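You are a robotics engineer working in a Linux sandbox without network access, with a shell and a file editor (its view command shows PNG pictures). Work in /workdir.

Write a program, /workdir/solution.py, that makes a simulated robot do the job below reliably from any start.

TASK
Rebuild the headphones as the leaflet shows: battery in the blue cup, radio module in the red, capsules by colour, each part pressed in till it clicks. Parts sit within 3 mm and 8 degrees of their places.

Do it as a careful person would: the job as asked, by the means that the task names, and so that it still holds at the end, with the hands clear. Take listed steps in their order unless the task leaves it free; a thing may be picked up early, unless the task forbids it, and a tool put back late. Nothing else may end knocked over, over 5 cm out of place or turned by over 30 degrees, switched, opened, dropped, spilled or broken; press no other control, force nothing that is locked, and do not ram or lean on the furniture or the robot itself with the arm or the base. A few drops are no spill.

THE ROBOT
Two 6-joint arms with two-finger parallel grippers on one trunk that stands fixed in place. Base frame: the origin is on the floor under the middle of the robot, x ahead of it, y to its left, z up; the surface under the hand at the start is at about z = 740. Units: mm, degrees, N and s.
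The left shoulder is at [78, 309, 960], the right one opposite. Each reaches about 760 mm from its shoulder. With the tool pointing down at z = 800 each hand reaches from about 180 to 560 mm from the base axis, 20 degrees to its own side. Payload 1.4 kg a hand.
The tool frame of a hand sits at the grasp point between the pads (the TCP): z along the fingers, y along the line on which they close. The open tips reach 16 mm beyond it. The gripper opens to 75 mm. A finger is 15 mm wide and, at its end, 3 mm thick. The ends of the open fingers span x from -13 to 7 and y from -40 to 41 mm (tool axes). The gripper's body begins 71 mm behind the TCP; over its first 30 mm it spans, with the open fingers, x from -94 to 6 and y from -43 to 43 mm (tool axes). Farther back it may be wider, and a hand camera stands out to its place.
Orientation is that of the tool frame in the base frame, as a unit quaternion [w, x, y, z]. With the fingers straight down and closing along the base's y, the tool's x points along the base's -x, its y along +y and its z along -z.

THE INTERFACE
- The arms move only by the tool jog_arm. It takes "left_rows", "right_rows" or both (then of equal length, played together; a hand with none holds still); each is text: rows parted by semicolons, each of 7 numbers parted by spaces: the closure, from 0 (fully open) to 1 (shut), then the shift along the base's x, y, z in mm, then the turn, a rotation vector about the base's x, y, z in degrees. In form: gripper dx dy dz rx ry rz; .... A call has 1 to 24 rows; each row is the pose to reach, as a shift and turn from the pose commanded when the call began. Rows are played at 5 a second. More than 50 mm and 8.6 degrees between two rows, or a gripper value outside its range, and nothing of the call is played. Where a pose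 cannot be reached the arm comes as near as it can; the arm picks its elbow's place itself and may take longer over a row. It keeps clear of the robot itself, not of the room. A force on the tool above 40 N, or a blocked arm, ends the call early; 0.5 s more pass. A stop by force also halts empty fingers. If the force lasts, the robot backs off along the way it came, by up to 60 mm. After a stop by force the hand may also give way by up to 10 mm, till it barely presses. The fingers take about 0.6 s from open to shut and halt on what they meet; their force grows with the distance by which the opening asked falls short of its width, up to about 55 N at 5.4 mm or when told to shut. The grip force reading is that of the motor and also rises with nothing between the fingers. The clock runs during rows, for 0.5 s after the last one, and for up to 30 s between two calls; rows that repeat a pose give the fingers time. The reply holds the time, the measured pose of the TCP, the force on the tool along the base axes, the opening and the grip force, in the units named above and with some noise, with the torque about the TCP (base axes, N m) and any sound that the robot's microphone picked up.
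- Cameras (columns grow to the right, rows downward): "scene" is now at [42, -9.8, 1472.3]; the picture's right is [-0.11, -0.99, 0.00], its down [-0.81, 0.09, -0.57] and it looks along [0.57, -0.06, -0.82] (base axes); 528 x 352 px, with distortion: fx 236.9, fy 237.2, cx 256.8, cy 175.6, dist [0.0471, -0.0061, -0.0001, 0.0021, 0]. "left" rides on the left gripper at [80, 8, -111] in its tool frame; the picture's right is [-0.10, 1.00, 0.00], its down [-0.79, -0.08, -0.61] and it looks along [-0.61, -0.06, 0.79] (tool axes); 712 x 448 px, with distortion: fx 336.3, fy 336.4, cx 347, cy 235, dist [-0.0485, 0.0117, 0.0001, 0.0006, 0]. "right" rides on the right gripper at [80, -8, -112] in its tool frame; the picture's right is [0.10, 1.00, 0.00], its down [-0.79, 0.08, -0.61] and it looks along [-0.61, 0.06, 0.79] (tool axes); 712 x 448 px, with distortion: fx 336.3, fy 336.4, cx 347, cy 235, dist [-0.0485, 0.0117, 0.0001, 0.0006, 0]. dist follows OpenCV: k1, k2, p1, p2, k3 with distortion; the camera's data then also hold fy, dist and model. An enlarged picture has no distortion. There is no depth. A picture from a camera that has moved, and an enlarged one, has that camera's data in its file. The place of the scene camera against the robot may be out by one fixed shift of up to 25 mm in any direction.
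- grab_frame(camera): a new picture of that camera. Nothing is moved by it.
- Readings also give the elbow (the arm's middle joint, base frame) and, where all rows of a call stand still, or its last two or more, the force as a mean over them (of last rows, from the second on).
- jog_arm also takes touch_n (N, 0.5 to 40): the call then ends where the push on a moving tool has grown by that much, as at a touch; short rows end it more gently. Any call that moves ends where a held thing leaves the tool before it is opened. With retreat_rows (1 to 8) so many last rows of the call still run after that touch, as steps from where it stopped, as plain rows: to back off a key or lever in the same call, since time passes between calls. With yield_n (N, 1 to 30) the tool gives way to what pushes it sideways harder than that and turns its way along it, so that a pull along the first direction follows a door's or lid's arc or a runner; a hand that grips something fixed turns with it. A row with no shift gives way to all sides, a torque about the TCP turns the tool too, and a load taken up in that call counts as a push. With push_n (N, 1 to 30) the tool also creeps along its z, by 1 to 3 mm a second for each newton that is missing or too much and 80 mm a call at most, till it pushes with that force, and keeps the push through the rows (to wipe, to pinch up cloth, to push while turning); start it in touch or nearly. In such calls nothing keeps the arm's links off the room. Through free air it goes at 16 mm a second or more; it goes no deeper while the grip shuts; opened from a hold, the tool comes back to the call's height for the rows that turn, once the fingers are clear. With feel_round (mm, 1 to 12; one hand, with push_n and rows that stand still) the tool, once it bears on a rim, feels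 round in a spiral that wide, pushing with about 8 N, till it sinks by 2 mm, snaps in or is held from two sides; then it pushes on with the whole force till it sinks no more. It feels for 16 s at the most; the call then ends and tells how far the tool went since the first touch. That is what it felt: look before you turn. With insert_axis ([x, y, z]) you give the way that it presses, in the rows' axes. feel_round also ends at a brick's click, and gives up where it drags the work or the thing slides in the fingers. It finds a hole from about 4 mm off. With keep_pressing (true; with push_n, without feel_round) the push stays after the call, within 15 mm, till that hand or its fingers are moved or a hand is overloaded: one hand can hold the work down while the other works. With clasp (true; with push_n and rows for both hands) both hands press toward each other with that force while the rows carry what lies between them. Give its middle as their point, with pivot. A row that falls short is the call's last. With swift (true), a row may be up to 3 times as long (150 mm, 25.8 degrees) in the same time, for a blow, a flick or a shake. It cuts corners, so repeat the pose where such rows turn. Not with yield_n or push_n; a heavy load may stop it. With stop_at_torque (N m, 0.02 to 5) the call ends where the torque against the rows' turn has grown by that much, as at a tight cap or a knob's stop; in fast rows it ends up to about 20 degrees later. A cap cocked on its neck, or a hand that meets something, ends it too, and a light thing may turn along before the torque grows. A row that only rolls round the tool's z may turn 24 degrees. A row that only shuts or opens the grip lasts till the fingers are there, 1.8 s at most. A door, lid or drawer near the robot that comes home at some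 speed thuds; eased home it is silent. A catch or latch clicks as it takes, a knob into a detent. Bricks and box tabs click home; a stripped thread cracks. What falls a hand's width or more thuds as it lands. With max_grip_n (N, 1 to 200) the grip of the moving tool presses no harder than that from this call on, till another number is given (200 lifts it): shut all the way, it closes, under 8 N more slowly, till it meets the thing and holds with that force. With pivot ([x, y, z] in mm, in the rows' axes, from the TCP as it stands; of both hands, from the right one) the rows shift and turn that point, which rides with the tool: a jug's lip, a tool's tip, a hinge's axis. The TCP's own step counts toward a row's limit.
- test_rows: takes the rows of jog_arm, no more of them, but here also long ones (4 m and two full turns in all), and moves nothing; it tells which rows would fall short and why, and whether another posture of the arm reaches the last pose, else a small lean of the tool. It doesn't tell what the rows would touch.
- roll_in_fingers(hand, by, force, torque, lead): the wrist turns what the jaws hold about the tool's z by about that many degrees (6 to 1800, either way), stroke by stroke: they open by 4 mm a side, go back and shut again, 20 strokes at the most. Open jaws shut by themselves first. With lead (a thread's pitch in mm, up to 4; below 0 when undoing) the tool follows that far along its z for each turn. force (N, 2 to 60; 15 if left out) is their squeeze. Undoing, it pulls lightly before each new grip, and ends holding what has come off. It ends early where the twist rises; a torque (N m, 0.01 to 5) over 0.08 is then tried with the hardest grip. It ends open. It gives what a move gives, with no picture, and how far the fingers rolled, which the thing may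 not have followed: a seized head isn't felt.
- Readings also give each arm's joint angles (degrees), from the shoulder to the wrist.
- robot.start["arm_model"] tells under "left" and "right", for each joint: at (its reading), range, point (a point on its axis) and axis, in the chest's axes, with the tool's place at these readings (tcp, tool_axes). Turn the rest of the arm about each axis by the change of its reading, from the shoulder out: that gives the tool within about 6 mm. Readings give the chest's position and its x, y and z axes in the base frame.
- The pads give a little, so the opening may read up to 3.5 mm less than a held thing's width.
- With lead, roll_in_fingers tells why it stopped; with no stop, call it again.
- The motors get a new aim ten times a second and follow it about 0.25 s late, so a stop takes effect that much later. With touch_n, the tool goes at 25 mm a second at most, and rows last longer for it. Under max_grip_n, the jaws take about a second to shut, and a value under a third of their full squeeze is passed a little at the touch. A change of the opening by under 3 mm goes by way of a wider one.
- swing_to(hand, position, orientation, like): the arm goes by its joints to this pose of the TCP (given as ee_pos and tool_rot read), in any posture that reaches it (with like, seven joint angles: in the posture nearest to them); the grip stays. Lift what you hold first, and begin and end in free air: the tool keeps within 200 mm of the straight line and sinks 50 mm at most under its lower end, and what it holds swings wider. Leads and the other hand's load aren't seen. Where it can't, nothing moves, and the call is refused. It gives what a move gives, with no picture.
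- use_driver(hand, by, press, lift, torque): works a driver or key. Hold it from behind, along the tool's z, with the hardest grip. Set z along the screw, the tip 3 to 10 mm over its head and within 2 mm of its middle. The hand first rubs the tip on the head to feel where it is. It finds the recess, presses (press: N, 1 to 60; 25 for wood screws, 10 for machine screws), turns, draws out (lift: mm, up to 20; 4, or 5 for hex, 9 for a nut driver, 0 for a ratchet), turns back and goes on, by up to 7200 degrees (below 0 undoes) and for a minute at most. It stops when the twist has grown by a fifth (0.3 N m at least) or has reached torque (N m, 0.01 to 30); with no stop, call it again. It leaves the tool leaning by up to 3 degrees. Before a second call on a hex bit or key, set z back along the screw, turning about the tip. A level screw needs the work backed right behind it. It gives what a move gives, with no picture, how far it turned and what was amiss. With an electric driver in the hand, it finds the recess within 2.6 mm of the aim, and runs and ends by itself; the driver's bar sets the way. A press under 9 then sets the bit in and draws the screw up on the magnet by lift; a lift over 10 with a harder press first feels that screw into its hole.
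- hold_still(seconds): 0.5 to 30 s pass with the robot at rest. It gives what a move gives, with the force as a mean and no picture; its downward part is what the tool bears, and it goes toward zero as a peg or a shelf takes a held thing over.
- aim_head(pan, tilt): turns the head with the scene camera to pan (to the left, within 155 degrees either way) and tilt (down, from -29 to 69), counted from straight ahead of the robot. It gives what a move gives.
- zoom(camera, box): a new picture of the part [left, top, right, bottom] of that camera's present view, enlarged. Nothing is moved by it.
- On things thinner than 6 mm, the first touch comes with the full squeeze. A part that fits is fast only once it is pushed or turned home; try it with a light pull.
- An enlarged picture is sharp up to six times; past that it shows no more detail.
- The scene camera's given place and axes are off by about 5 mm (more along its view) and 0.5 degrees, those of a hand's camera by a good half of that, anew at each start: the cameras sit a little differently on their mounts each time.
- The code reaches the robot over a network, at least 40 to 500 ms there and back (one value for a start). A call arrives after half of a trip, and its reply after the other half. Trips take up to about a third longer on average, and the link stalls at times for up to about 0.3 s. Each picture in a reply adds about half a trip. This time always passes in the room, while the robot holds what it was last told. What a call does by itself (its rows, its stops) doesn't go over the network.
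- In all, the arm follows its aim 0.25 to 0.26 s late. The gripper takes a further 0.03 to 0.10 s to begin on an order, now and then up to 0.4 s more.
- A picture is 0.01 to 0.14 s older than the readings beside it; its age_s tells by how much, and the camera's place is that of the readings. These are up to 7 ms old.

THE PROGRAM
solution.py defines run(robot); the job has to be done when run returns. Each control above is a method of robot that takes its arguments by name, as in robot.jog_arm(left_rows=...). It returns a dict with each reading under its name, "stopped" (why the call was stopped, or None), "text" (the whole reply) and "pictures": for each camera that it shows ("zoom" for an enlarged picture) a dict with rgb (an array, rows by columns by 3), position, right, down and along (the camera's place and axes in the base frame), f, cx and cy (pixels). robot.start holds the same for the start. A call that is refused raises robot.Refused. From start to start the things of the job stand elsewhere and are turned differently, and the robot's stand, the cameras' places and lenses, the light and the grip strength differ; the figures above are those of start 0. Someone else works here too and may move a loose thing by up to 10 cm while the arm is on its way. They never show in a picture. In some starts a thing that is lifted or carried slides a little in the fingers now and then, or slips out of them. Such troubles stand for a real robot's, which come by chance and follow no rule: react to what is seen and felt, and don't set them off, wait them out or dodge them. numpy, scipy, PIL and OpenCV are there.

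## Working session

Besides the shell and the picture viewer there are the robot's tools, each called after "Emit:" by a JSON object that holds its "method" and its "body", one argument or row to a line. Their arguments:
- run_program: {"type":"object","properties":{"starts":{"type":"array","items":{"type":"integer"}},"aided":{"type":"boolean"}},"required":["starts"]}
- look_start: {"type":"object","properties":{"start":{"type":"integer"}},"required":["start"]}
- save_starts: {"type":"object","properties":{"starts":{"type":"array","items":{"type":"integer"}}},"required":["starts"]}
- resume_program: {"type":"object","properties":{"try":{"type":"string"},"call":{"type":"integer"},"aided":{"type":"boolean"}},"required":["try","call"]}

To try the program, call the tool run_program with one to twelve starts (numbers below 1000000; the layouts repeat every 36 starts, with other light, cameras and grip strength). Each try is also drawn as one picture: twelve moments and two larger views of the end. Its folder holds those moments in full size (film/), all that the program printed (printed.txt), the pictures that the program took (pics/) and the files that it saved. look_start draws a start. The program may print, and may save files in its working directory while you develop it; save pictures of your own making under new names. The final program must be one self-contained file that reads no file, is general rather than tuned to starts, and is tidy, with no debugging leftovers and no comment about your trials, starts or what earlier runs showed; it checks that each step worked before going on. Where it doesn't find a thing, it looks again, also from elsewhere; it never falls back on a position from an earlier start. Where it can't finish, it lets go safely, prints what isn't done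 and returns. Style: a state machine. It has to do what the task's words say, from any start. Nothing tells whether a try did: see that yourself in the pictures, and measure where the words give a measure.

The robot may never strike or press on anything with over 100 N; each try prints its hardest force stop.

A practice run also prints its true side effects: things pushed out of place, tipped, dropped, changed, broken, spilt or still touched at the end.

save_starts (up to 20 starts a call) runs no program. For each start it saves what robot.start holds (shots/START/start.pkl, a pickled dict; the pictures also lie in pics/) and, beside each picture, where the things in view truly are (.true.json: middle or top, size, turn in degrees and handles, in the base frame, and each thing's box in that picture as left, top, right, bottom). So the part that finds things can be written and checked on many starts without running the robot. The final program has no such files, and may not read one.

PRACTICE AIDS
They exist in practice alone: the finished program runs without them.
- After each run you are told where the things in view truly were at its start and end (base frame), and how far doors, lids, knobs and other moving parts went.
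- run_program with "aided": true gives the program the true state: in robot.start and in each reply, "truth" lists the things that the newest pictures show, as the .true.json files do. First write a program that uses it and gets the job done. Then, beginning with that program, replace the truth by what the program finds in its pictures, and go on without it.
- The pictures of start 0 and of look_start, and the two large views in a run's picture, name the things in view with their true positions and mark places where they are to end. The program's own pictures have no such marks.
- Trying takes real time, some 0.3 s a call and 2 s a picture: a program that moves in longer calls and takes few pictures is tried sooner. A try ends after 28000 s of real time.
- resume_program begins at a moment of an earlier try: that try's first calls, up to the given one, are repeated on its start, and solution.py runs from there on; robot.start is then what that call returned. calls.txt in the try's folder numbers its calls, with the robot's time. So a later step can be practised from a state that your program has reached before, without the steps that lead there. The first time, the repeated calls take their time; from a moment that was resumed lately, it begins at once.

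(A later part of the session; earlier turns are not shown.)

Emit:
{"method": "run_program", "body": {
  "starts": [72,73,74,76,79,58],
  "aided": true
}}

```text
start 72: the program ran to its end; ended at 902 s after 508 calls; force stops 0; side effects: none; picture: runs/028_start72/film.png
truly, at the start (base frame, mm): bare headphone frame middle [492.0, -20.0, 753.0], turned -84.0 degrees; headphone battery middle [446.0, 140.0, 746.0], turned 76.0 degrees; radio module middle [340.0, -41.0, 746.0], turned 5.0 degrees; baffle ring middle [427.0, 242.0, 748.0], turned 85.0 degrees; blue speaker capsule middle [324.0, 166.0, 748.0], turned 100.0 degrees; ear pad middle [588.0, 228.0, 753.0], turned -101.0 degrees; baffle ring middle [302.0, -152.0, 748.0], turned 174.0 degrees; red speaker capsule middle [304.0, -260.0, 748.0], turned -129.0 degrees; ear pad middle [564.0, -249.0, 753.0], turned -158.0 degrees; headband cushion middle [289.0, 63.0, 753.0], turned 115.0 degrees; wheelhouse roof middle [445.0, -422.0, 751.0], turned -70.0 degrees; wheelhouse middle [430.0, -495.0, 755.0], turned -105.0 degrees; blue tape gun middle [464.0, 399.0, 769.0], turned 10.0 degrees
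truly, at the end (base frame, mm): bare headphone frame middle [456.0, -61.0, 753.0], turned -95.0 degrees; headphone battery middle [404.0, 18.0, 754.0], turned 101.0 degrees; radio module middle [396.0, -51.0, 746.0], turned -105.0 degrees; baffle ring middle [443.0, 209.0, 748.0], turned 83.0 degrees; blue speaker capsule middle [322.0, 153.0, 748.0], turned 90.0 degrees; ear pad middle [569.0, 206.0, 753.0], turned -106.0 degrees; baffle ring middle [296.0, -147.0, 748.0], turned 174.0 degrees; red speaker capsule middle [397.0, -247.0, 748.0], turned -147.0 degrees; ear pad middle [564.0, -259.0, 753.0], turned -157.0 degrees; headband cushion middle [165.0, 0.0, 57.0], turned 98.0 degrees; brown carton right bottom flap middle [360.0, 610.0, 744.0], turned to -0.0 degrees (shut 90.0, open 0.0); brown carton back bottom flap middle [356.0, 640.0, 751.0], turned to 0.0 degrees (shut 90.0, open 0.0); wheelhouse middle [430.0, -495.0, 755.0], turned -105.0 degrees; brown carton right wall middle [440.0, 610.0, 744.0], turned to 2.0 degrees (shut 90.0, open 0.0); wheelhouse roof middle [445.0, -422.0, 751.0], turned -70.0 degrees; brown carton back wall middle [440.0, 640.0, 751.0], turned to 178.0 degrees (shut 90.0, open 0.0)
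truly, parts that move: brown carton right bottom flap turns from 90 (shut) to 0 (open) degrees: -0 at the start, -0 to -0 on the way, -0 at the end; brown carton back bottom flap turns from 90 (shut) to 0 (open) degrees: 0 at the start, 0 to 0 on the way, 0 at the end; brown carton right wall turns from 90 (shut) to 0 (open) degrees: 2 at the start, 2 to 2 on the way, 2 at the end; brown carton back wall turns from 90 (shut) to 0 (open) degrees: 178 at the start, 178 to 178 on the way, 178 at the end; brown carton right top flap turns from 90 (shut) to 0 (open) degrees: -0 at the start, -0 to -0 on the way, -0 at the end; brown carton front bottom flap turns from 90 (shut) to 0 (open) degrees: 0 at the start, 0 to 0 on the way, 0 at the end
The headphones are rebuilt.

start 73: the program ran to its end; ended at 964 s after 570 calls; force stops 0; side effects: none; picture: runs/028_start73/film.png
truly, at the start (base frame, mm): bare headphone frame middle [486.0, -57.0, 753.0], turned -83.0 degrees; headphone battery middle [324.0, 61.0, 746.0], turned -165.0 degrees; radio module middle [466.0, -252.0, 746.0], turned 176.0 degrees; baffle ring middle [457.0, 151.0, 748.0], turned -94.0 degrees; blue speaker capsule middle [357.0, 126.0, 748.0], turned -155.0 degrees; ear pad middle [655.0, 166.0, 753.0], turned -130.0 degrees; baffle ring middle [291.0, -74.0, 748.0], turned 158.0 degrees; red speaker capsule middle [329.0, -337.0, 748.0], turned 60.0 degrees; ear pad middle [589.0, -258.0, 753.0], turned 15.0 degrees; headband cushion middle [466.0, -328.0, 753.0], turned -167.0 degrees; brown carton right bottom flap middle [360.0, 560.0, 744.0], turned to -0.0 degrees (shut 90.0, open 0.0); blue tape gun middle [464.0, 349.0, 769.0], turned 10.0 degrees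; brown carton back bottom flap middle [356.0, 590.0, 751.0], turned to 0.0 degrees (shut 90.0, open 0.0); wheelhouse roof middle [445.0, -472.0, 751.0], turned -70.0 degrees; brown carton back wall middle [440.0, 590.0, 751.0], turned to 178.0 degrees (shut 90.0, open 0.0); wheelhouse middle [430.0, -545.0, 755.0], turned -105.0 degrees
truly, at the end (base frame, mm): bare headphone frame middle [448.0, -107.0, 753.0], turned -152.0 degrees; headphone battery middle [478.0, -28.0, 751.0], turned -153.0 degrees; radio module middle [366.0, -86.0, 751.0], turned -153.0 degrees; baffle ring middle [493.0, -52.0, 774.0], turned 91.0 degrees; blue speaker capsule middle [285.0, 19.0, 748.0], turned -135.0 degrees; ear pad middle [613.0, 165.0, 753.0], turned -129.0 degrees; baffle ring middle [322.0, -29.0, 762.0], turned 162.0 degrees; red speaker capsule middle [332.0, -304.0, 748.0], turned 70.0 degrees; ear pad middle [577.0, -271.0, 753.0], turned 15.0 degrees; headband cushion middle [323.0, -244.0, 753.0], turned -174.0 degrees; brown carton back bottom flap middle [356.0, 590.0, 751.0], turned to 0.0 degrees (shut 90.0, open 0.0); wheelhouse middle [430.0, -545.0, 755.0], turned -105.0 degrees; brown carton back wall middle [440.0, 590.0, 751.0], turned to 178.0 degrees (shut 90.0, open 0.0); wheelhouse roof middle [445.0, -472.0, 751.0], turned -70.0 degrees; brown carton front bottom flap middle [356.0, 730.0, 742.0], turned to 0.0 degrees (shut 90.0, open 0.0); brown carton left bottom flap middle [360.0, 760.0, 748.0], turned to 0.0 degrees (shut 90.0, open 0.0)
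truly, parts that move: brown carton right bottom flap turns from 90 (shut) to 0 (open) degrees: -0 at the start, -0 to -0 on the way, -0 at the end; brown carton back bottom flap turns from 90 (shut) to 0 (open) degrees: 0 at the start, 0 to 0 on the way, 0 at the end; brown carton back wall turns from 90 (shut) to 0 (open) degrees: 178 at the start, 178 to 178 on the way, 178 at the end; brown carton front bottom flap turns from 90 (shut) to 0 (open) degrees: 0 at the start, 0 to 0 on the way, 0 at the end; brown carton back top flap turns from 90 (shut) to 0 (open) degrees: 0 at the start, 0 to 0 on the way, 0 at the end; brown carton left bottom flap turns from 90 (shut) to 0 (open) degrees: 0 at the start, 0 to 0 on the way, 0 at the end; brown carton right wall turns from 90 (shut) to 0 (open) degrees: 2 at the start, 2 to 2 on the way, 2 at the end; brown carton right top flap turns from 90 (shut) to 0 (open) degrees: -0 at the start, -0 to -0 on the way, -0 at the end
The headphones are rebuilt.

start 74: the program ran to its end; ended at 693 s after 418 calls; force stops 0; side effects: none; picture: runs/028_start74/film.png
truly, at the start (base frame, mm): bare headphone frame middle [468.0, -113.0, 753.0], turned -90.0 degrees; headphone battery middle [304.0, -56.0, 746.0], turned 81.0 degrees; radio module middle [237.0, -102.0, 746.0], turned -166.0 degrees; baffle ring middle [395.0, 145.0, 748.0], turned 65.0 degrees; blue speaker capsule middle [261.0, 124.0, 748.0], turned -25.0 degrees; ear pad middle [535.0, 82.0, 753.0], turned -70.0 degrees; baffle ring middle [359.0, -312.0, 748.0], turned 50.0 degrees; red speaker capsule middle [250.0, -242.0, 748.0], turned 75.0 degrees; ear pad middle [490.0, -298.0, 753.0], turned 168.0 degrees; headband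 cushion middle [299.0, 32.0, 753.0], turned -104.0 degrees; wheelhouse roof middle [395.0, -472.0, 751.0], turned -70.0 degrees; wheelhouse middle [380.0, -545.0, 755.0], turned -105.0 degrees; deckhouse middle [525.0, -515.0, 755.0], turned -28.0 degrees; blue tape gun middle [414.0, 349.0, 769.0], turned 10.0 degrees
truly, at the end (base frame, mm): bare headphone frame middle [469.0, -113.0, 753.0], turned -89.0 degrees; headphone battery middle [412.0, -51.0, 751.0], turned 91.0 degrees; radio module middle [414.0, -177.0, 751.0], turned -89.0 degrees; baffle ring middle [412.0, -51.0, 769.0], turned 98.0 degrees; blue speaker capsule middle [376.0, 40.0, 748.0], turned -155.0 degrees; ear pad middle [503.0, 88.0, 753.0], turned -69.0 degrees; baffle ring middle [414.0, -177.0, 769.0], turned 16.0 degrees; red speaker capsule middle [349.0, -249.0, 748.0], turned -174.0 degrees; ear pad middle [507.0, -294.0, 753.0], turned 166.0 degrees; headband cushion middle [281.0, 82.0, 753.0], turned -107.0 degrees; brown carton back bottom flap middle [306.0, 590.0, 751.0], turned to 0.0 degrees (shut 90.0, open 0.0); wheelhouse middle [380.0, -545.0, 755.0], turned -105.0 degrees; wheelhouse roof middle [395.0, -472.0, 751.0], turned -70.0 degrees; brown carton back wall middle [390.0, 590.0, 751.0], turned to 178.0 degrees (shut 90.0, open 0.0); brown carton front bottom flap middle [306.0, 730.0, 742.0], turned to 0.0 degrees (shut 90.0, open 0.0); blue tape gun middle [414.0, 349.0, 769.0], turned 10.0 degrees
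truly, parts that move: brown carton back bottom flap turns from 90 (shut) to 0 (open) degrees: 0 at the start, 0 to 0 on the way, 0 at the end; brown carton right wall turns from 90 (shut) to 0 (open) degrees: 2 at the start, 2 to 2 on the way, 2 at the end; brown carton back wall turns from 90 (shut) to 0 (open) degrees: 178 at the start, 178 to 178 on the way, 178 at the end; brown carton back top flap turns from 90 (shut) to 0 (open) degrees: 0 at the start, 0 to 0 on the way, 0 at the end; brown carton front bottom flap turns from 90 (shut) to 0 (open) degrees: 0 at the start, 0 to 0 on the way, 0 at the end; brown carton left bottom flap turns from 90 (shut) to 0 (open) degrees: 0 at the start, 0 to 0 on the way, 0 at the end; brown carton right bottom flap turns from 90 (shut) to 0 (open) degrees: -0 at the start, -0 to -0 on the way, -0 at the end; brown carton right top flap turns from 90 (shut) to 0 (open) degrees: -0 at the start, -0 to -0 on the way, -0 at the end
The headphones are rebuilt.

start 76: the program ran to its end; ended at 640 s after 396 calls; force stops 0; side effects: none; picture: runs/028_start76/film.png
truly, at the start (base frame, mm): bare headphone frame middle [469.0, 25.0, 753.0], turned -83.0 degrees; headphone battery middle [269.0, -15.0, 746.0], turned -148.0 degrees; radio module middle [388.0, -141.0, 746.0], turned -146.0 degrees; baffle ring middle [356.0, 214.0, 748.0], turned -146.0 degrees; blue speaker capsule middle [228.0, 81.0, 748.0], turned -163.0 degrees; ear pad middle [524.0, 221.0, 753.0], turned 67.0 degrees; baffle ring middle [399.0, -237.0, 748.0], turned 11.0 degrees; red speaker capsule middle [271.0, -200.0, 748.0], turned -12.0 degrees; ear pad middle [525.0, -186.0, 753.0], turned -16.0 degrees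; headband cushion middle [279.0, -117.0, 753.0], turned 22.0 degrees; wheelhouse roof middle [395.0, -372.0, 751.0], turned -70.0 degrees; wheelhouse middle [380.0, -445.0, 755.0], turned -105.0 degrees; deckhouse middle [525.0, -415.0, 755.0], turned -28.0 degrees; headphone leaflet middle [740.0, 3.0, 873.0], turned -82.0 degrees; blue tape gun middle [414.0, 449.0, 769.0], turned 10.0 degrees; model buoy middle [600.0, -490.0, 759.0], turned -90.0 degrees
truly, at the end (base frame, mm): bare headphone frame middle [471.0, 24.0, 753.0], turned -81.0 degrees; baffle ring middle [406.0, 78.0, 769.0], turned 128.0 degrees; blue speaker capsule middle [406.0, 78.0, 778.0], turned -179.0 degrees; ear pad middle [420.0, 119.0, 780.0], turned 72.0 degrees; baffle ring middle [425.0, -47.0, 769.0], turned -13.0 degrees; red speaker capsule middle [425.0, -47.0, 778.0], turned 89.0 degrees; ear pad middle [429.0, -93.0, 779.0], turned 12.0 degrees; headband cushion middle [262.0, -13.0, 753.0], turned 28.0 degrees; wheelhouse middle [380.0, -445.0, 755.0], turned -105.0 degrees; brown carton back bottom flap middle [306.0, 690.0, 751.0], turned to 0.0 degrees (shut 90.0, open 0.0); blue tape gun middle [414.0, 449.0, 769.0], turned 10.0 degrees; wheelhouse roof middle [395.0, -372.0, 751.0], turned -70.0 degrees; brown carton back wall middle [390.0, 690.0, 751.0], turned to 178.0 degrees (shut 90.0, open 0.0); model sea base middle [422.0, -670.0, 756.0], turned -90.0 degrees; brown carton back top flap middle [474.0, 690.0, 751.0], turned to 0.0 degrees (shut 90.0, open 0.0); deckhouse middle [525.0, -415.0, 755.0], turned -28.0 degrees
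truly, parts that move: brown carton back bottom flap turns from 90 (shut) to 0 (open) degrees: 0 at the start, 0 to 0 on the way, 0 at the end; brown carton back wall turns from 90 (shut) to 0 (open) degrees: 178 at the start, 178 to 178 on the way, 178 at the end; brown carton back top flap turns from 90 (shut) to 0 (open) degrees: 0 at the start, 0 to 0 on the way, 0 at the end; brown carton front bottom flap turns from 90 (shut) to 0 (open) degrees: 0 at the start, 0 to 0 on the way, 0 at the end; brown carton right bottom flap turns from 90 (shut) to 0 (open) degrees: -0 at the start, -0 to -0 on the way, -0 at the end; brown carton right wall turns from 90 (shut) to 0 (open) degrees: 2 at the start, 2 to 2 on the way, 2 at the end
The headphones are rebuilt.

start 79: the program ran to its end; ended at 528 s after 343 calls; force stops 0; side effects: none; picture: runs/028_start79/film.png
truly, at the start (base frame, mm): bare headphone frame middle [514.0, -50.0, 753.0], turned -84.0 degrees; headphone battery middle [331.0, -4.0, 746.0], turned -142.0 degrees; radio module middle [375.0, -165.0, 746.0], turned 80.0 degrees; baffle ring middle [459.0, 182.0, 748.0], turned 180.0 degrees; blue speaker capsule middle [368.0, 90.0, 748.0], turned 0.0 degrees; ear pad middle [576.0, 235.0, 753.0], turned -11.0 degrees; baffle ring middle [478.0, -237.0, 748.0], turned -99.0 degrees; red speaker capsule middle [372.0, -252.0, 748.0], turned -126.0 degrees; ear pad middle [625.0, -270.0, 753.0], turned -94.0 degrees; headband cushion middle [339.0, -103.0, 753.0], turned 179.0 degrees; blue tape gun middle [514.0, 399.0, 769.0], turned 10.0 degrees; brown carton right bottom flap middle [410.0, 610.0, 744.0], turned to -0.0 degrees (shut 90.0, open 0.0); brown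 carton back bottom flap middle [406.0, 640.0, 751.0], turned to 0.0 degrees (shut 90.0, open 0.0); wheelhouse roof middle [495.0, -422.0, 751.0], turned -70.0 degrees; brown carton back wall middle [490.0, 640.0, 751.0], turned to 178.0 degrees (shut 90.0, open 0.0); wheelhouse middle [480.0, -495.0, 755.0], turned -105.0 degrees
truly, at the end (base frame, mm): bare headphone frame middle [497.0, -165.0, 753.0], turned -140.0 degrees; baffle ring middle [509.0, -82.0, 769.0], turned 159.0 degrees; blue speaker capsule middle [509.0, -82.0, 778.0], turned 10.0 degrees; ear pad middle [509.0, -82.0, 788.0], turned -108.0 degrees; baffle ring middle [413.0, -163.0, 769.0], turned 177.0 degrees; red speaker capsule middle [413.0, -163.0, 778.0], turned 138.0 degrees; ear pad middle [413.0, -163.0, 788.0], turned -149.0 degrees; headband cushion middle [506.0, -214.0, 753.0], turned -140.0 degrees; brown carton right bottom flap middle [410.0, 610.0, 744.0], turned to -0.0 degrees (shut 90.0, open 0.0); brown carton back bottom flap middle [406.0, 640.0, 751.0], turned to 0.0 degrees (shut 90.0, open 0.0); wheelhouse middle [480.0, -495.0, 755.0], turned -105.0 degrees; brown carton right wall middle [490.0, 610.0, 744.0], turned to 2.0 degrees (shut 90.0, open 0.0); wheelhouse roof middle [495.0, -422.0, 751.0], turned -70.0 degrees; brown carton back wall middle [490.0, 640.0, 751.0], turned to 178.0 degrees (shut 90.0, open 0.0); blue tape gun middle [514.0, 399.0, 769.0], turned 10.0 degrees; brown carton front bottom flap middle [406.0, 780.0, 742.0], turned to 0.0 degrees (shut 90.0, open 0.0)
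truly, parts that move: brown carton right bottom flap turns from 90 (shut) to 0 (open) degrees: -0 at the start, -0 to -0 on the way, -0 at the end; brown carton back bottom flap turns from 90 (shut) to 0 (open) degrees: 0 at the start, 0 to 0 on the way, 0 at the end; brown carton back wall turns from 90 (shut) to 0 (open) degrees: 178 at the start, 178 to 178 on the way, 178 at the end; brown carton front bottom flap turns from 90 (shut) to 0 (open) degrees: 0 at the start, 0 to 0 on the way, 0 at the end; brown carton right wall turns from 90 (shut) to 0 (open) degrees: 2 at the start, 2 to 2 on the way, 2 at the end
The headphones are rebuilt.

start 58: the program ran to its end; ended at 893 s after 476 calls; force stops 0; side effects: none; picture: runs/028_start58/film.png
truly, at the start (base frame, mm): bare headphone frame middle [504.0, -2.0, 753.0], turned -98.0 degrees; headphone battery middle [285.0, 69.0, 746.0], turned 52.0 degrees; radio module middle [398.0, -165.0, 746.0], turned 16.0 degrees; baffle ring middle [413.0, 257.0, 748.0], turned 74.0 degrees; blue speaker capsule middle [353.0, 149.0, 748.0], turned -7.0 degrees; ear pad middle [589.0, 231.0, 753.0], turned 115.0 degrees; baffle ring middle [414.0, -247.0, 748.0], turned 98.0 degrees; red speaker capsule middle [321.0, -137.0, 748.0], turned -80.0 degrees; ear pad middle [591.0, -276.0, 753.0], turned -170.0 degrees; headband cushion middle [311.0, -19.0, 753.0], turned -129.0 degrees; wheelhouse roof middle [445.0, -372.0, 751.0], turned -70.0 degrees; wheelhouse middle [430.0, -445.0, 755.0], turned -105.0 degrees
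truly, at the end (base frame, mm): bare headphone frame middle [467.0, 77.0, 753.0], turned -1.0 degrees; headphone battery middle [325.0, 79.0, 746.0], turned 75.0 degrees; radio module middle [431.0, -165.0, 746.0], turned 157.0 degrees; baffle ring middle [406.0, 263.0, 748.0], turned 76.0 degrees; blue speaker capsule middle [337.0, 175.0, 748.0], turned -11.0 degrees; ear pad middle [596.0, 235.0, 753.0], turned 114.0 degrees; baffle ring middle [424.0, -243.0, 748.0], turned 97.0 degrees; red speaker capsule middle [325.0, -166.0, 748.0], turned -88.0 degrees; ear pad middle [593.0, -255.0, 753.0], turned -168.0 degrees; headband cushion middle [324.0, -32.0, 751.0], turned -130.0 degrees; wheelhouse middle [430.0, -445.0, 755.0], turned -105.0 degrees; brown carton back bottom flap middle [356.0, 690.0, 751.0], turned to 0.0 degrees (shut 90.0, open 0.0); blue tape gun middle [464.0, 449.0, 769.0], turned 10.0 degrees; wheelhouse roof middle [445.0, -372.0, 751.0], turned -70.0 degrees; brown carton back wall middle [440.0, 690.0, 751.0], turned to 178.0 degrees (shut 90.0, open 0.0); model sea base middle [472.0, -670.0, 756.0], turned -90.0 degrees
truly, parts that move: brown carton front bottom flap turns from 90 (shut) to 0 (open) degrees: 0 at the start, 0 to 0 on the way, 0 at the end; brown carton left bottom flap turns from 90 (shut) to 0 (open) degrees: 0 at the start, 0 to 0 on the way, 0 at the end; brown carton left wall turns from 90 (shut) to 0 (open) degrees: 2 at the start, 2 to 2 on the way, 2 at the end; brown carton back bottom flap turns from 90 (shut) to 0 (open) degrees: 0 at the start, 0 to 0 on the way, 0 at the end; brown carton back wall turns from 90 (shut) to 0 (open) degrees: 178 at the start, 178 to 178 on the way, 178 at the end;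 brown carton back top flap turns from 90 (shut) to 0 (open) degrees: 0 at the start, 0 to 0 on the way, 0 at the end; brown carton right bottom flap turns from 90 (shut) to 0 (open) degrees: -0 at the start, -0 to -0 on the way, -0 at the end; brown carton right wall turns from 90 (shut) to 0 (open) degrees: 2 at the start, 2 to 2 on the way, 2 at the end
The headphones are rebuilt.
```

```bash
cd /workdir; wc src/*.py; cat src/a_head.py src/b_shapes.py
```

```text
  106   383  2895 src/a_head.py
   99   609  4790 src/b_shapes.py
  239  1505 12173 src/c_vision.py
  331  1940 16262 src/d_arm.py
  317  1800 14501 src/e_things.py
  252  1619 13618 src/f_plan.py
  361  1624 15631 src/g_job.py
 1705  9480 79870 total
"""Rebuilds the cordless headphones in the order of the leaflet.

Units are mm, degrees and N. Poses are 4 x 4 matrices. The pose of a thing has its origin in the
middle of its foot; that of the frame lies between the cups, x towards the red cup and y towards
the band.
"""
import re
from dataclasses import dataclass, field
from itertools import product

import cv2
import numpy as np
from scipy.linalg import block_diag
from scipy.spatial.transform import Rotation

TABLE = 740.0
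UP = np.array([0.0, 0.0, 1.0])


# ---------------------------------------------------------------------------- poses

def pose(shift=(0, 0, 0), turn=(0, 0, 0)):
    """The pose with this position and rotation vector."""
    matrix = np.eye(4)
    matrix[:3, :3] = cv2.Rodrigues(np.radians(np.asarray(turn, float)))[0]
    matrix[:3, 3] = shift
    return matrix


def flat(x, y, yaw=0.0, z=TABLE):
    return pose((x, y, z), (0, 0, yaw))


def twist(matrix):
    """Position and rotation vector of a pose."""
    turn = Rotation.from_matrix(matrix[:3, :3]).as_rotvec(degrees=True)
    return np.concatenate([matrix[:3, 3], turn])


def inverse(matrix):
    result = np.eye(4)
    result[:3, :3] = matrix[:3, :3].T
    result[:3, 3] = -matrix[:3, 3] @ matrix[:3, :3]
    return result


def apply(matrix, points):
    """Points under a pose. A stack of poses gives a stack of results."""
    points = np.asarray(points, float)
    shift = matrix[..., :3, 3] if points.ndim == 1 or matrix.ndim == 2 else matrix[..., None, :3, 3]
    return points @ np.swapaxes(matrix[..., :3, :3], -1, -2) + shift


def raised(matrix, height):
    return pose((0, 0, height)) @ matrix


def nudged(matrix, step):
    """The pose shifted, and turned about its own origin, along the outer axes."""
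    result = pose(turn=step[3:]) @ matrix
    result[:3, 3] = matrix[:3, 3] + step[:3]
    return result


def gap(start, end):
    """The step for which nudged(start, step) is end."""
    step = twist(end @ inverse(start))
    step[:3] = end[:3, 3] - start[:3, 3]
    return step


def carried(lever):
    """Turns a small step at one point into the same step at a point that lies lever from it."""
    matrix = np.eye(6)
    matrix[:3, 3:] = np.radians(np.cross(np.eye(3), lever)).T
    return matrix


def in_axes(matrix):
    """Turns a small step along the outer axes into one along the axes of the pose."""
    return np.kron(np.eye(2), matrix[:3, :3].T)


def yaw_of(matrix):
    return np.degrees(np.arctan2(matrix[1, 0], matrix[0, 0]))


def tilt_of(matrix):
    return np.degrees(np.arccos(np.clip(matrix[2, 2], -1, 1)))


def wrapped(angle, period=360.0):
    return (angle + period / 2) % period - period / 2


def norm(vectors):
    return np.linalg.norm(vectors, axis=-1)


def dot(first, second):
    return (first * second).sum(-1)


def unit(vectors):
    return vectors / np.maximum(norm(vectors), 1e-9)[..., None]


# ---------------------------------------------------------------------------- shapes

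@dataclass
class Shape:
    """What a camera can see of a thing.

    edges: (points, tangents, outward directions, colour on the inner side)
    bodies: (corners of a convex body, its colour), seen by their outline
    tubes: (x, y, inner radius, outer radius, bottom, top), which hide what lies behind them
    """
    edges: list = field(default_factory=list)
    bodies: list = field(default_factory=list)
    tubes: list = field(default_factory=list)

    def __add__(self, other):
        return Shape(self.edges + other.edges, self.bodies + other.bodies, self.tubes + other.tubes)

    def moved(self, x, y, z):
        shift = np.array([x, y, z], float)
        return Shape([(points + shift, *rest) for points, *rest in self.edges],
                     [(corners + shift, colour) for corners, colour in self.bodies],
                     [(a + x, b + y, inner, outer, low + z, high + z)
                      for a, b, inner, outer, low, high in self.tubes])

    def hidden(self, points, eye):
        """Which of the points a tube hides from the eye."""
        result = np.zeros(len(points), bool)
        slope = (eye[:2] - points[:, :2]) / np.maximum(eye[2] - points[:, 2:], 1.0)
        for x, y, inner, outer, low, high in self.tubes:
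            first, last = np.maximum(low - points[:, 2], 0.4), high - points[:, 2]
            foot = points[:, :2] - (x, y)
            nearest = -(foot * slope).sum(1) / np.maximum((slope ** 2).sum(1), 1e-9)
            radii = [norm(foot + slope * rise[:, None])
                     for rise in (np.clip(nearest, first, np.maximum(first, last)), first, last)]
            result |= (last > first) & (radii[0] < outer) & (np.maximum(*radii[1:]) > inner)
        return result

    def seen_from(self, eye):
        """Points, tangents, outward directions and colours of the edges that the eye sees."""
        pieces = self.edges + [(*outline(corners, eye), colour) for corners, colour in self.bodies]
        points, tangents, outward = (np.vstack([piece[i] for piece in pieces]) for i in range(3))
        colours = np.concatenate([[piece[3]] * len(piece[0]) for piece in pieces])
        shown = ~self.hidden(points, eye)
        return points[shown], tangents[shown], outward[shown], colours[shown]


def hull_of(points):
    return cv2.convexHull(points.astype(np.float32))[:, 0]


def depth_in(hull, points):
    """How far the points lie inside a flat convex hull."""
    sides = unit(np.roll(hull, -1, 0) - hull)
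    return dot(points[..., None, :] - hull, np.column_stack([-sides[:, 1], sides[:, 0]])).min(-1)


def outline(corners, eye, count=72):
    """Evenly spread points on the outline of a convex body, with their directions."""
    ahead = unit(corners.mean(0) - eye)
    across = np.linalg.svd(ahead[None])[2][1:]
    rays = corners - eye
    drawn = 1000 * rays @ across.T / (rays @ ahead)[:, None]
    hull = cv2.convexHull(drawn.astype(np.float32), returnPoints=False)[:, 0]
    following = np.roll(hull, -1)
    lengths = norm(drawn[following] - drawn[hull])
    ends = np.cumsum(lengths)
    along = (np.arange(count) + 0.5) / count * ends[-1]
    side = np.searchsorted(ends, along)
    stretch = corners[following[side]] - corners[hull[side]]
    points = corners[following[side]] - stretch * ((ends[side] - along) / lengths[side])[:, None]
    return points, unit(stretch), unit(points - corners.mean(0))


def circle(radius, z, colour, count=56, outward=None):
    angles = (np.arange(count) + 0.5) * 2 * np.pi / count
    radial = np.column_stack([np.cos(angles), np.sin(angles), np.zeros(count)])
    across = radial if outward is None else np.tile(np.array(outward, float), (count, 1))
    return radial * radius + (0, 0, z), np.cross((0, 0, 1), radial), across, colour


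def line(start, end, outward, colour, count=6):
    start, end = np.array(start, float), np.array(end, float)
    points = start + (np.arange(count)[:, None] + 0.5) / count * (end - start)
    return points, np.tile(unit(end - start), (count, 1)), np.tile(np.array(outward, float), (count, 1)), colour


def lathe(*profile):
    """Corners of a round body, from (radius, height) pairs."""
    return np.vstack([circle(radius, z, None, 48)[0] for radius, z in profile])


def block(length, width, height, rounding):
    """Corners of a box with rounded edges."""
    steps = np.radians([0, 30, 60, 90])
    ball = np.array([(np.cos(e) * np.cos(a), np.cos(e) * np.sin(a), np.sin(e)) for e in steps for a in steps])
    corner = np.array([length, width, height]) / 2 - rounding + rounding * ball
    signs = [(a, b, c) for a in (1, -1) for b in (1, -1) for c in (1, -1)]
    return np.vstack([corner * sign for sign in signs]) + (0, 0, height / 2)
```

```bash
cd /workdir; cat src/c_vision.py
```

```text
# ---------------------------------------------------------------------------- pictures

COLOURS = {
    "red": lambda r, g, b: np.minimum(r - g, r + b - 2 * g),
    "blue": lambda r, g, b: b - g,
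    "yellow": lambda r, g, b: np.minimum(r, g) - b - np.maximum(r - g, 0) / 2,
    "green": lambda r, g, b: g - np.maximum(r, b),
    "brown": lambda r, g, b: r - b,
}
CONTRAST = 0.2
BLEEDING = 0.6


class View:
    """One picture, as maps that tell how much of each colour its pixels have."""

    def __init__(self, picture, balance):
        self.rgb = cv2.GaussianBlur(picture["rgb"].astype(np.float32) * np.float32(balance), (0, 0), 0.7)
        self.size = np.array(self.rgb.shape[1::-1])
        self.focal = np.array([picture["f"], picture.get("fy", picture["f"])])
        self.centre = np.array([picture["cx"], picture["cy"]])
        self.dist = np.array(picture.get("dist", np.zeros(5)), float)
        self.maps = {}

    def project(self, points):
        xy = points[..., :2] / np.maximum(points[..., 2:], 1.0)
        k1, k2, p1, p2, k3 = self.dist
        square = np.minimum((xy ** 2).sum(-1, keepdims=True), 3.0)
        skew = 2 * (xy @ (p2, p1))[..., None]
        radial = 1 + square * (k1 + square * (k2 + square * k3))
        return (xy * (radial + skew) + square * (p2, p1)) * self.focal + self.centre

    def contains(self, pixels, margin=4):
        return ((pixels >= margin) & (pixels <= self.size - 1 - margin)).all(-1)

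    def map(self, colour):
        """'light', 'dark', one of COLOURS, or 'not' and one of these."""
        if colour not in self.maps:
            r, g, b = cv2.split(self.rgb)
            total = r + g + b + 30
            if colour == "dark" or colour.startswith("not "):
                self.maps[colour] = -self.map("light" if colour == "dark" else colour[4:])
            elif colour == "light":
                self.maps[colour] = np.sqrt(total) / 10
            else:
                self.maps[colour] = np.clip(3 * COLOURS[colour](r, g, b) / total, 0, 0.9)
        return self.maps[colour]

    def sample(self, colours, pixels):
        """For each row of pixels, the values in the map of that row's colour."""
        values = np.zeros(pixels.shape[:-1], np.float32)
        for colour in set(colours):
            rows = colours == colour
            values[rows] = cv2.remap(self.map(colour), pixels[rows].astype(np.float32), None,
                                     cv2.INTER_LINEAR, borderMode=cv2.BORDER_REPLICATE)
        return values


@dataclass
class Fit:
    """A thing's pose in the camera, what the picture says of it, and the share of edges found."""
    pose: np.ndarray
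    information: np.ndarray
    pull: np.ndarray
    share: float
    count: int

    @property
    def score(self):
        return self.share * self.count / (self.count + 15)

    def good(self, share, count=25):
        return self.share >= share and self.count >= count


class Shot:
    """The pictures that one camera took from one place, from the widest to the most enlarged."""

    def __init__(self, views, covers=()):
        self.views = views
        self.covers = list(covers)

    def covered(self, points):
        """Which points (in the camera's frame) lie behind one of the convex covers."""
        result = np.zeros(len(points), bool)
        xy = points[:, :2] / np.maximum(points[:, 2:], 1.0)
        for corners in self.covers:
            result |= depth_in(hull_of(corners[:, :2] / np.maximum(corners[:, 2:], 1.0)), xy) > -0.012
        return result

    def edges(self, shape, placed):
        """Yields, for each view, the edge points that it shows best.

        With them come their pixels, outward normals, colours, and pixels per mm.
        """
        points, tangents, outward, colours = shape.seen_from(inverse(placed)[:3, 3])
        seen = apply(placed, points)
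        left = (seen[:, 2] > 30) & ~self.covered(seen)
        for view in reversed(self.views):
            pixels = view.project(seen)
            own = left & view.contains(pixels)
            left &= ~own
            if own.any():
                along, out = (view.project(apply(placed, points[own] + 0.1 * step[own])) - pixels[own]
                              for step in (tangents, outward))
                normals = unit(along[:, ::-1] * (1, -1))
                normals *= np.sign((normals * out).sum(1))[:, None]
                yield view, points[own], pixels[own], normals, colours[own], view.focal[0] / seen[own, 2]

    def slide(self, shape, placed, reach):
        """The best score of the shape, moved by up to reach in its own plane, and its pose there."""
        steps = np.arange(-reach, reach + 0.1, 1.5)
        shifts = np.stack(np.meshgrid(steps, steps, [0.0]), -1).reshape(-1, 3)
        score, count = np.zeros(len(shifts)), 0
        for view, points, pixels, normals, colours, scale in self.edges(shape, placed):
            per_mm = np.stack([view.project(apply(placed, points + axis)) - pixels for axis in np.eye(3)], 1)
            moved = pixels[:, None] + shifts @ per_mm
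            side = (normals * np.maximum(1.6 * scale, 1.2)[:, None])[:, None]
            contrast = view.sample(colours, moved - side) - view.sample(colours, moved + side)
            score += np.tanh(contrast / CONTRAST).sum(0)
            count += len(points)
        best = np.argmax(score - 0.002 * count * norm(shifts))
        return score[best] / (count + 20), placed @ pose(shifts[best])

    def measure(self, shape, placed, reach):
        """Looks for each edge within reach: its offset, the offset's gradient, noise and strength.

        The gradient is by the pose, and by the pixels that a colour bleeds over its edge.
        """
        found = []
        for view, points, pixels, normals, colours, scale in self.edges(shape, placed):
            span = max(reach * np.median(scale), 2.0)
            steps = np.arange(-span - 1.5, span + 1.6, 0.5)
            across = (pixels[:, None] + steps[:, None] * normals[:, None]).astype(np.float32)
            drop, change = (profile[:, :-6] - profile[:, 6:] for profile in (
                view.sample(colours, across), cv2.remap(view.rgb, across, None, cv2.INTER_LINEAR)))
            steps, rows = steps[3:-3], np.arange(len(points))
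            peak = np.argmax(np.tanh(drop / (2 * CONTRAST)) * np.exp(-0.5 * (steps / span) ** 2), 1)
            strength = drop[rows, peak] / CONTRAST
            drop = dot(change, unit(change[rows, peak])[:, None])
            for _ in range(4):
                peak = np.clip(peak, 1, len(steps) - 2)
                peak += np.argmax([drop[rows, peak + k] for k in (-1, 0, 1)], 0) - 1
            inside = (peak > 0) & (peak < len(steps) - 1)
            peak = np.clip(peak, 1, len(steps) - 2)
            before, top, after = (drop[rows, peak + k] for k in (-1, 0, 1))
            offset = steps[peak] + np.clip(0.25 * (before - after) / np.minimum(before - 2 * top + after, -1e-6), -0.5, 0.5)
            bleeding = [-1 if colour.startswith(("dark", "not ")) else 1 for colour in colours]
            gradient = np.column_stack([dot(view.project(apply(placed @ small, points)) - pixels, normals) / 0.01
                                        for small in SMALL_STEPS] + [bleeding])
            noise = np.hypot(0.1, 0.25 / scale)
            found.append((offset / scale, gradient / scale[:, None], noise, strength * inside))
        return [np.concatenate(column) for column in zip(*found)]

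    def fit(self, shape, start, prior, spread):
        """Draws the shape onto its edges. spread is the covariance of the prior pose, in its own axes."""
        placed, belief = start, np.linalg.inv(block_diag(spread, BLEEDING ** 2))
        for reach in (2.5, 2.0, 1.5, 1.0, 0.7, 0.6):
            measured = self.measure(shape, placed, reach)
            if not measured:
                return Fit(prior, np.zeros((6, 6)), np.zeros(6), 0.0, 0)
            offset, gradient, noise, strength = measured
            trust = np.clip(2 * strength - 0.3, 0, 1) / (4 * noise ** 2)
            off_prior, step = np.append(twist(inverse(prior) @ placed), 0), np.zeros(7)
            for _ in range(4):
                rest = offset - gradient @ step
                weight = trust / (1 + (rest / np.hypot(noise, 0.3 * reach)) ** 2) ** 2
                information = gradient.T @ (gradient * weight[:, None])
                step = np.linalg.solve(information + belief, gradient.T @ (weight * offset) - belief @ off_prior)
            placed = placed @ pose(step[:3], step[3:6])
        rest = offset - gradient @ step
        good = (abs(rest) < 0.2 + 2 * noise) & (strength > 0.25)
        information = information[:6, :6] - np.outer(information[:6, 6], information[6, :6]) / (information + belief)[6, 6]
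        return Fit(placed, information, gradient[:, :6].T @ (weight * rest), good.mean(), int(good.sum()))

    def best_fit(self, shape, starts, reach, prior, spread):
        """The best fit from the likeliest of the starts. Without a prior, each start is its own."""
        slid = sorted((self.slide(shape, start, reach) for start in starts), key=lambda found: -found[0])
        fits = []
        for _, start in slid[:3]:
            fit = self.fit(shape, start, start if prior is None else prior, spread)
            if 0.25 < fit.share < 0.8:
                again = self.slide(shape, fit.pose, 3)[1]
                fits.append(self.fit(shape, again, again if prior is None else prior, spread))
            fits.append(fit)
        return max(fits, key=lambda fit: fit.score)

    def shows(self, placed):
        """Whether the origin of a pose in the camera is in plain view."""
        point = placed[None, :3, 3]
        return point[0, 2] > 30 and self.views[0].contains(self.views[0].project(point), 20)[0] and not self.covered(point)[0]

    def spots(self, camera, mark, middle, reach):
        """Places on the table within reach of middle where a ring-shaped mark shows, best first."""
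        colour, height, inner, outer, beyond = mark
        steps = np.arange(-reach - 60, reach + 60.1, 2.0)
        grid = np.stack(np.meshgrid(middle[0] + steps, middle[1] + steps, [TABLE + height]), -1)[:, :, 0]
        seen = apply(inverse(camera), grid)
        plan, shown = np.zeros(grid.shape[:2], np.float32), np.zeros(grid.shape[:2], bool)
        for view in self.views:
            pixels = view.project(seen).astype(np.float32)
            own = view.contains(pixels, 1) & (seen[..., 2] > 30)
            plan[own] = cv2.remap(view.map(colour), pixels, None, cv2.INTER_LINEAR)[own]
            shown |= own
        if not shown.any():
            return []
        plan[~shown] = np.median(plan[shown])
        radius = 2.0 * np.hypot(*np.mgrid[-31:32, -31:32])
        zones = [(radius >= inner) & (radius <= outer), (radius > beyond) & (radius < beyond + 9)]
        if inner > 0:
            zones.append((radius < inner - 2) & (radius > inner - 11))
        means = [cv2.filter2D(plan, -1, zone.astype(np.float32) / zone.sum()) for zone in zones]
        around = cv2.filter2D(plan ** 2, -1, zones[1].astype(np.float32) / zones[1].sum()) - means[1] ** 2
        score = means[0] - np.max(means[1:], 0) - 0.5 * np.sqrt(abs(around))
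        peaks = (score >= cv2.dilate(score, np.ones((9, 9)))) & (score > 0) & shown
        peaks &= norm(grid[..., :2] - middle[:2]) <= reach
        return grid[peaks][np.argsort(-score[peaks])][:, :2]


SMALL_STEPS = [pose(step[:3], step[3:]) for step in 0.01 * np.eye(6)]


def camera_pose(picture):
    """Where the readings put the camera of this picture."""
    matrix = np.eye(4)
    axes = np.column_stack([picture[name] for name in ("right", "down", "along")])
    matrix[:3, :3] = Rotation.from_matrix(axes).as_matrix()
    matrix[:3, 3] = picture["position"]
    return matrix


def white_balance(rgb):
    """Gains that make the table, the commonest grey of a picture, a middle grey."""
    pixels = rgb[::4, ::4].reshape(-1, 3).astype(float)
    level = pixels.mean(1)
    grey = (level > 55) & (level < 215) & (np.ptp(pixels, axis=1) < 0.35 * level)
    return 125 / np.median(pixels[grey] if grey.sum() > 100 else pixels + 1, axis=0)
```

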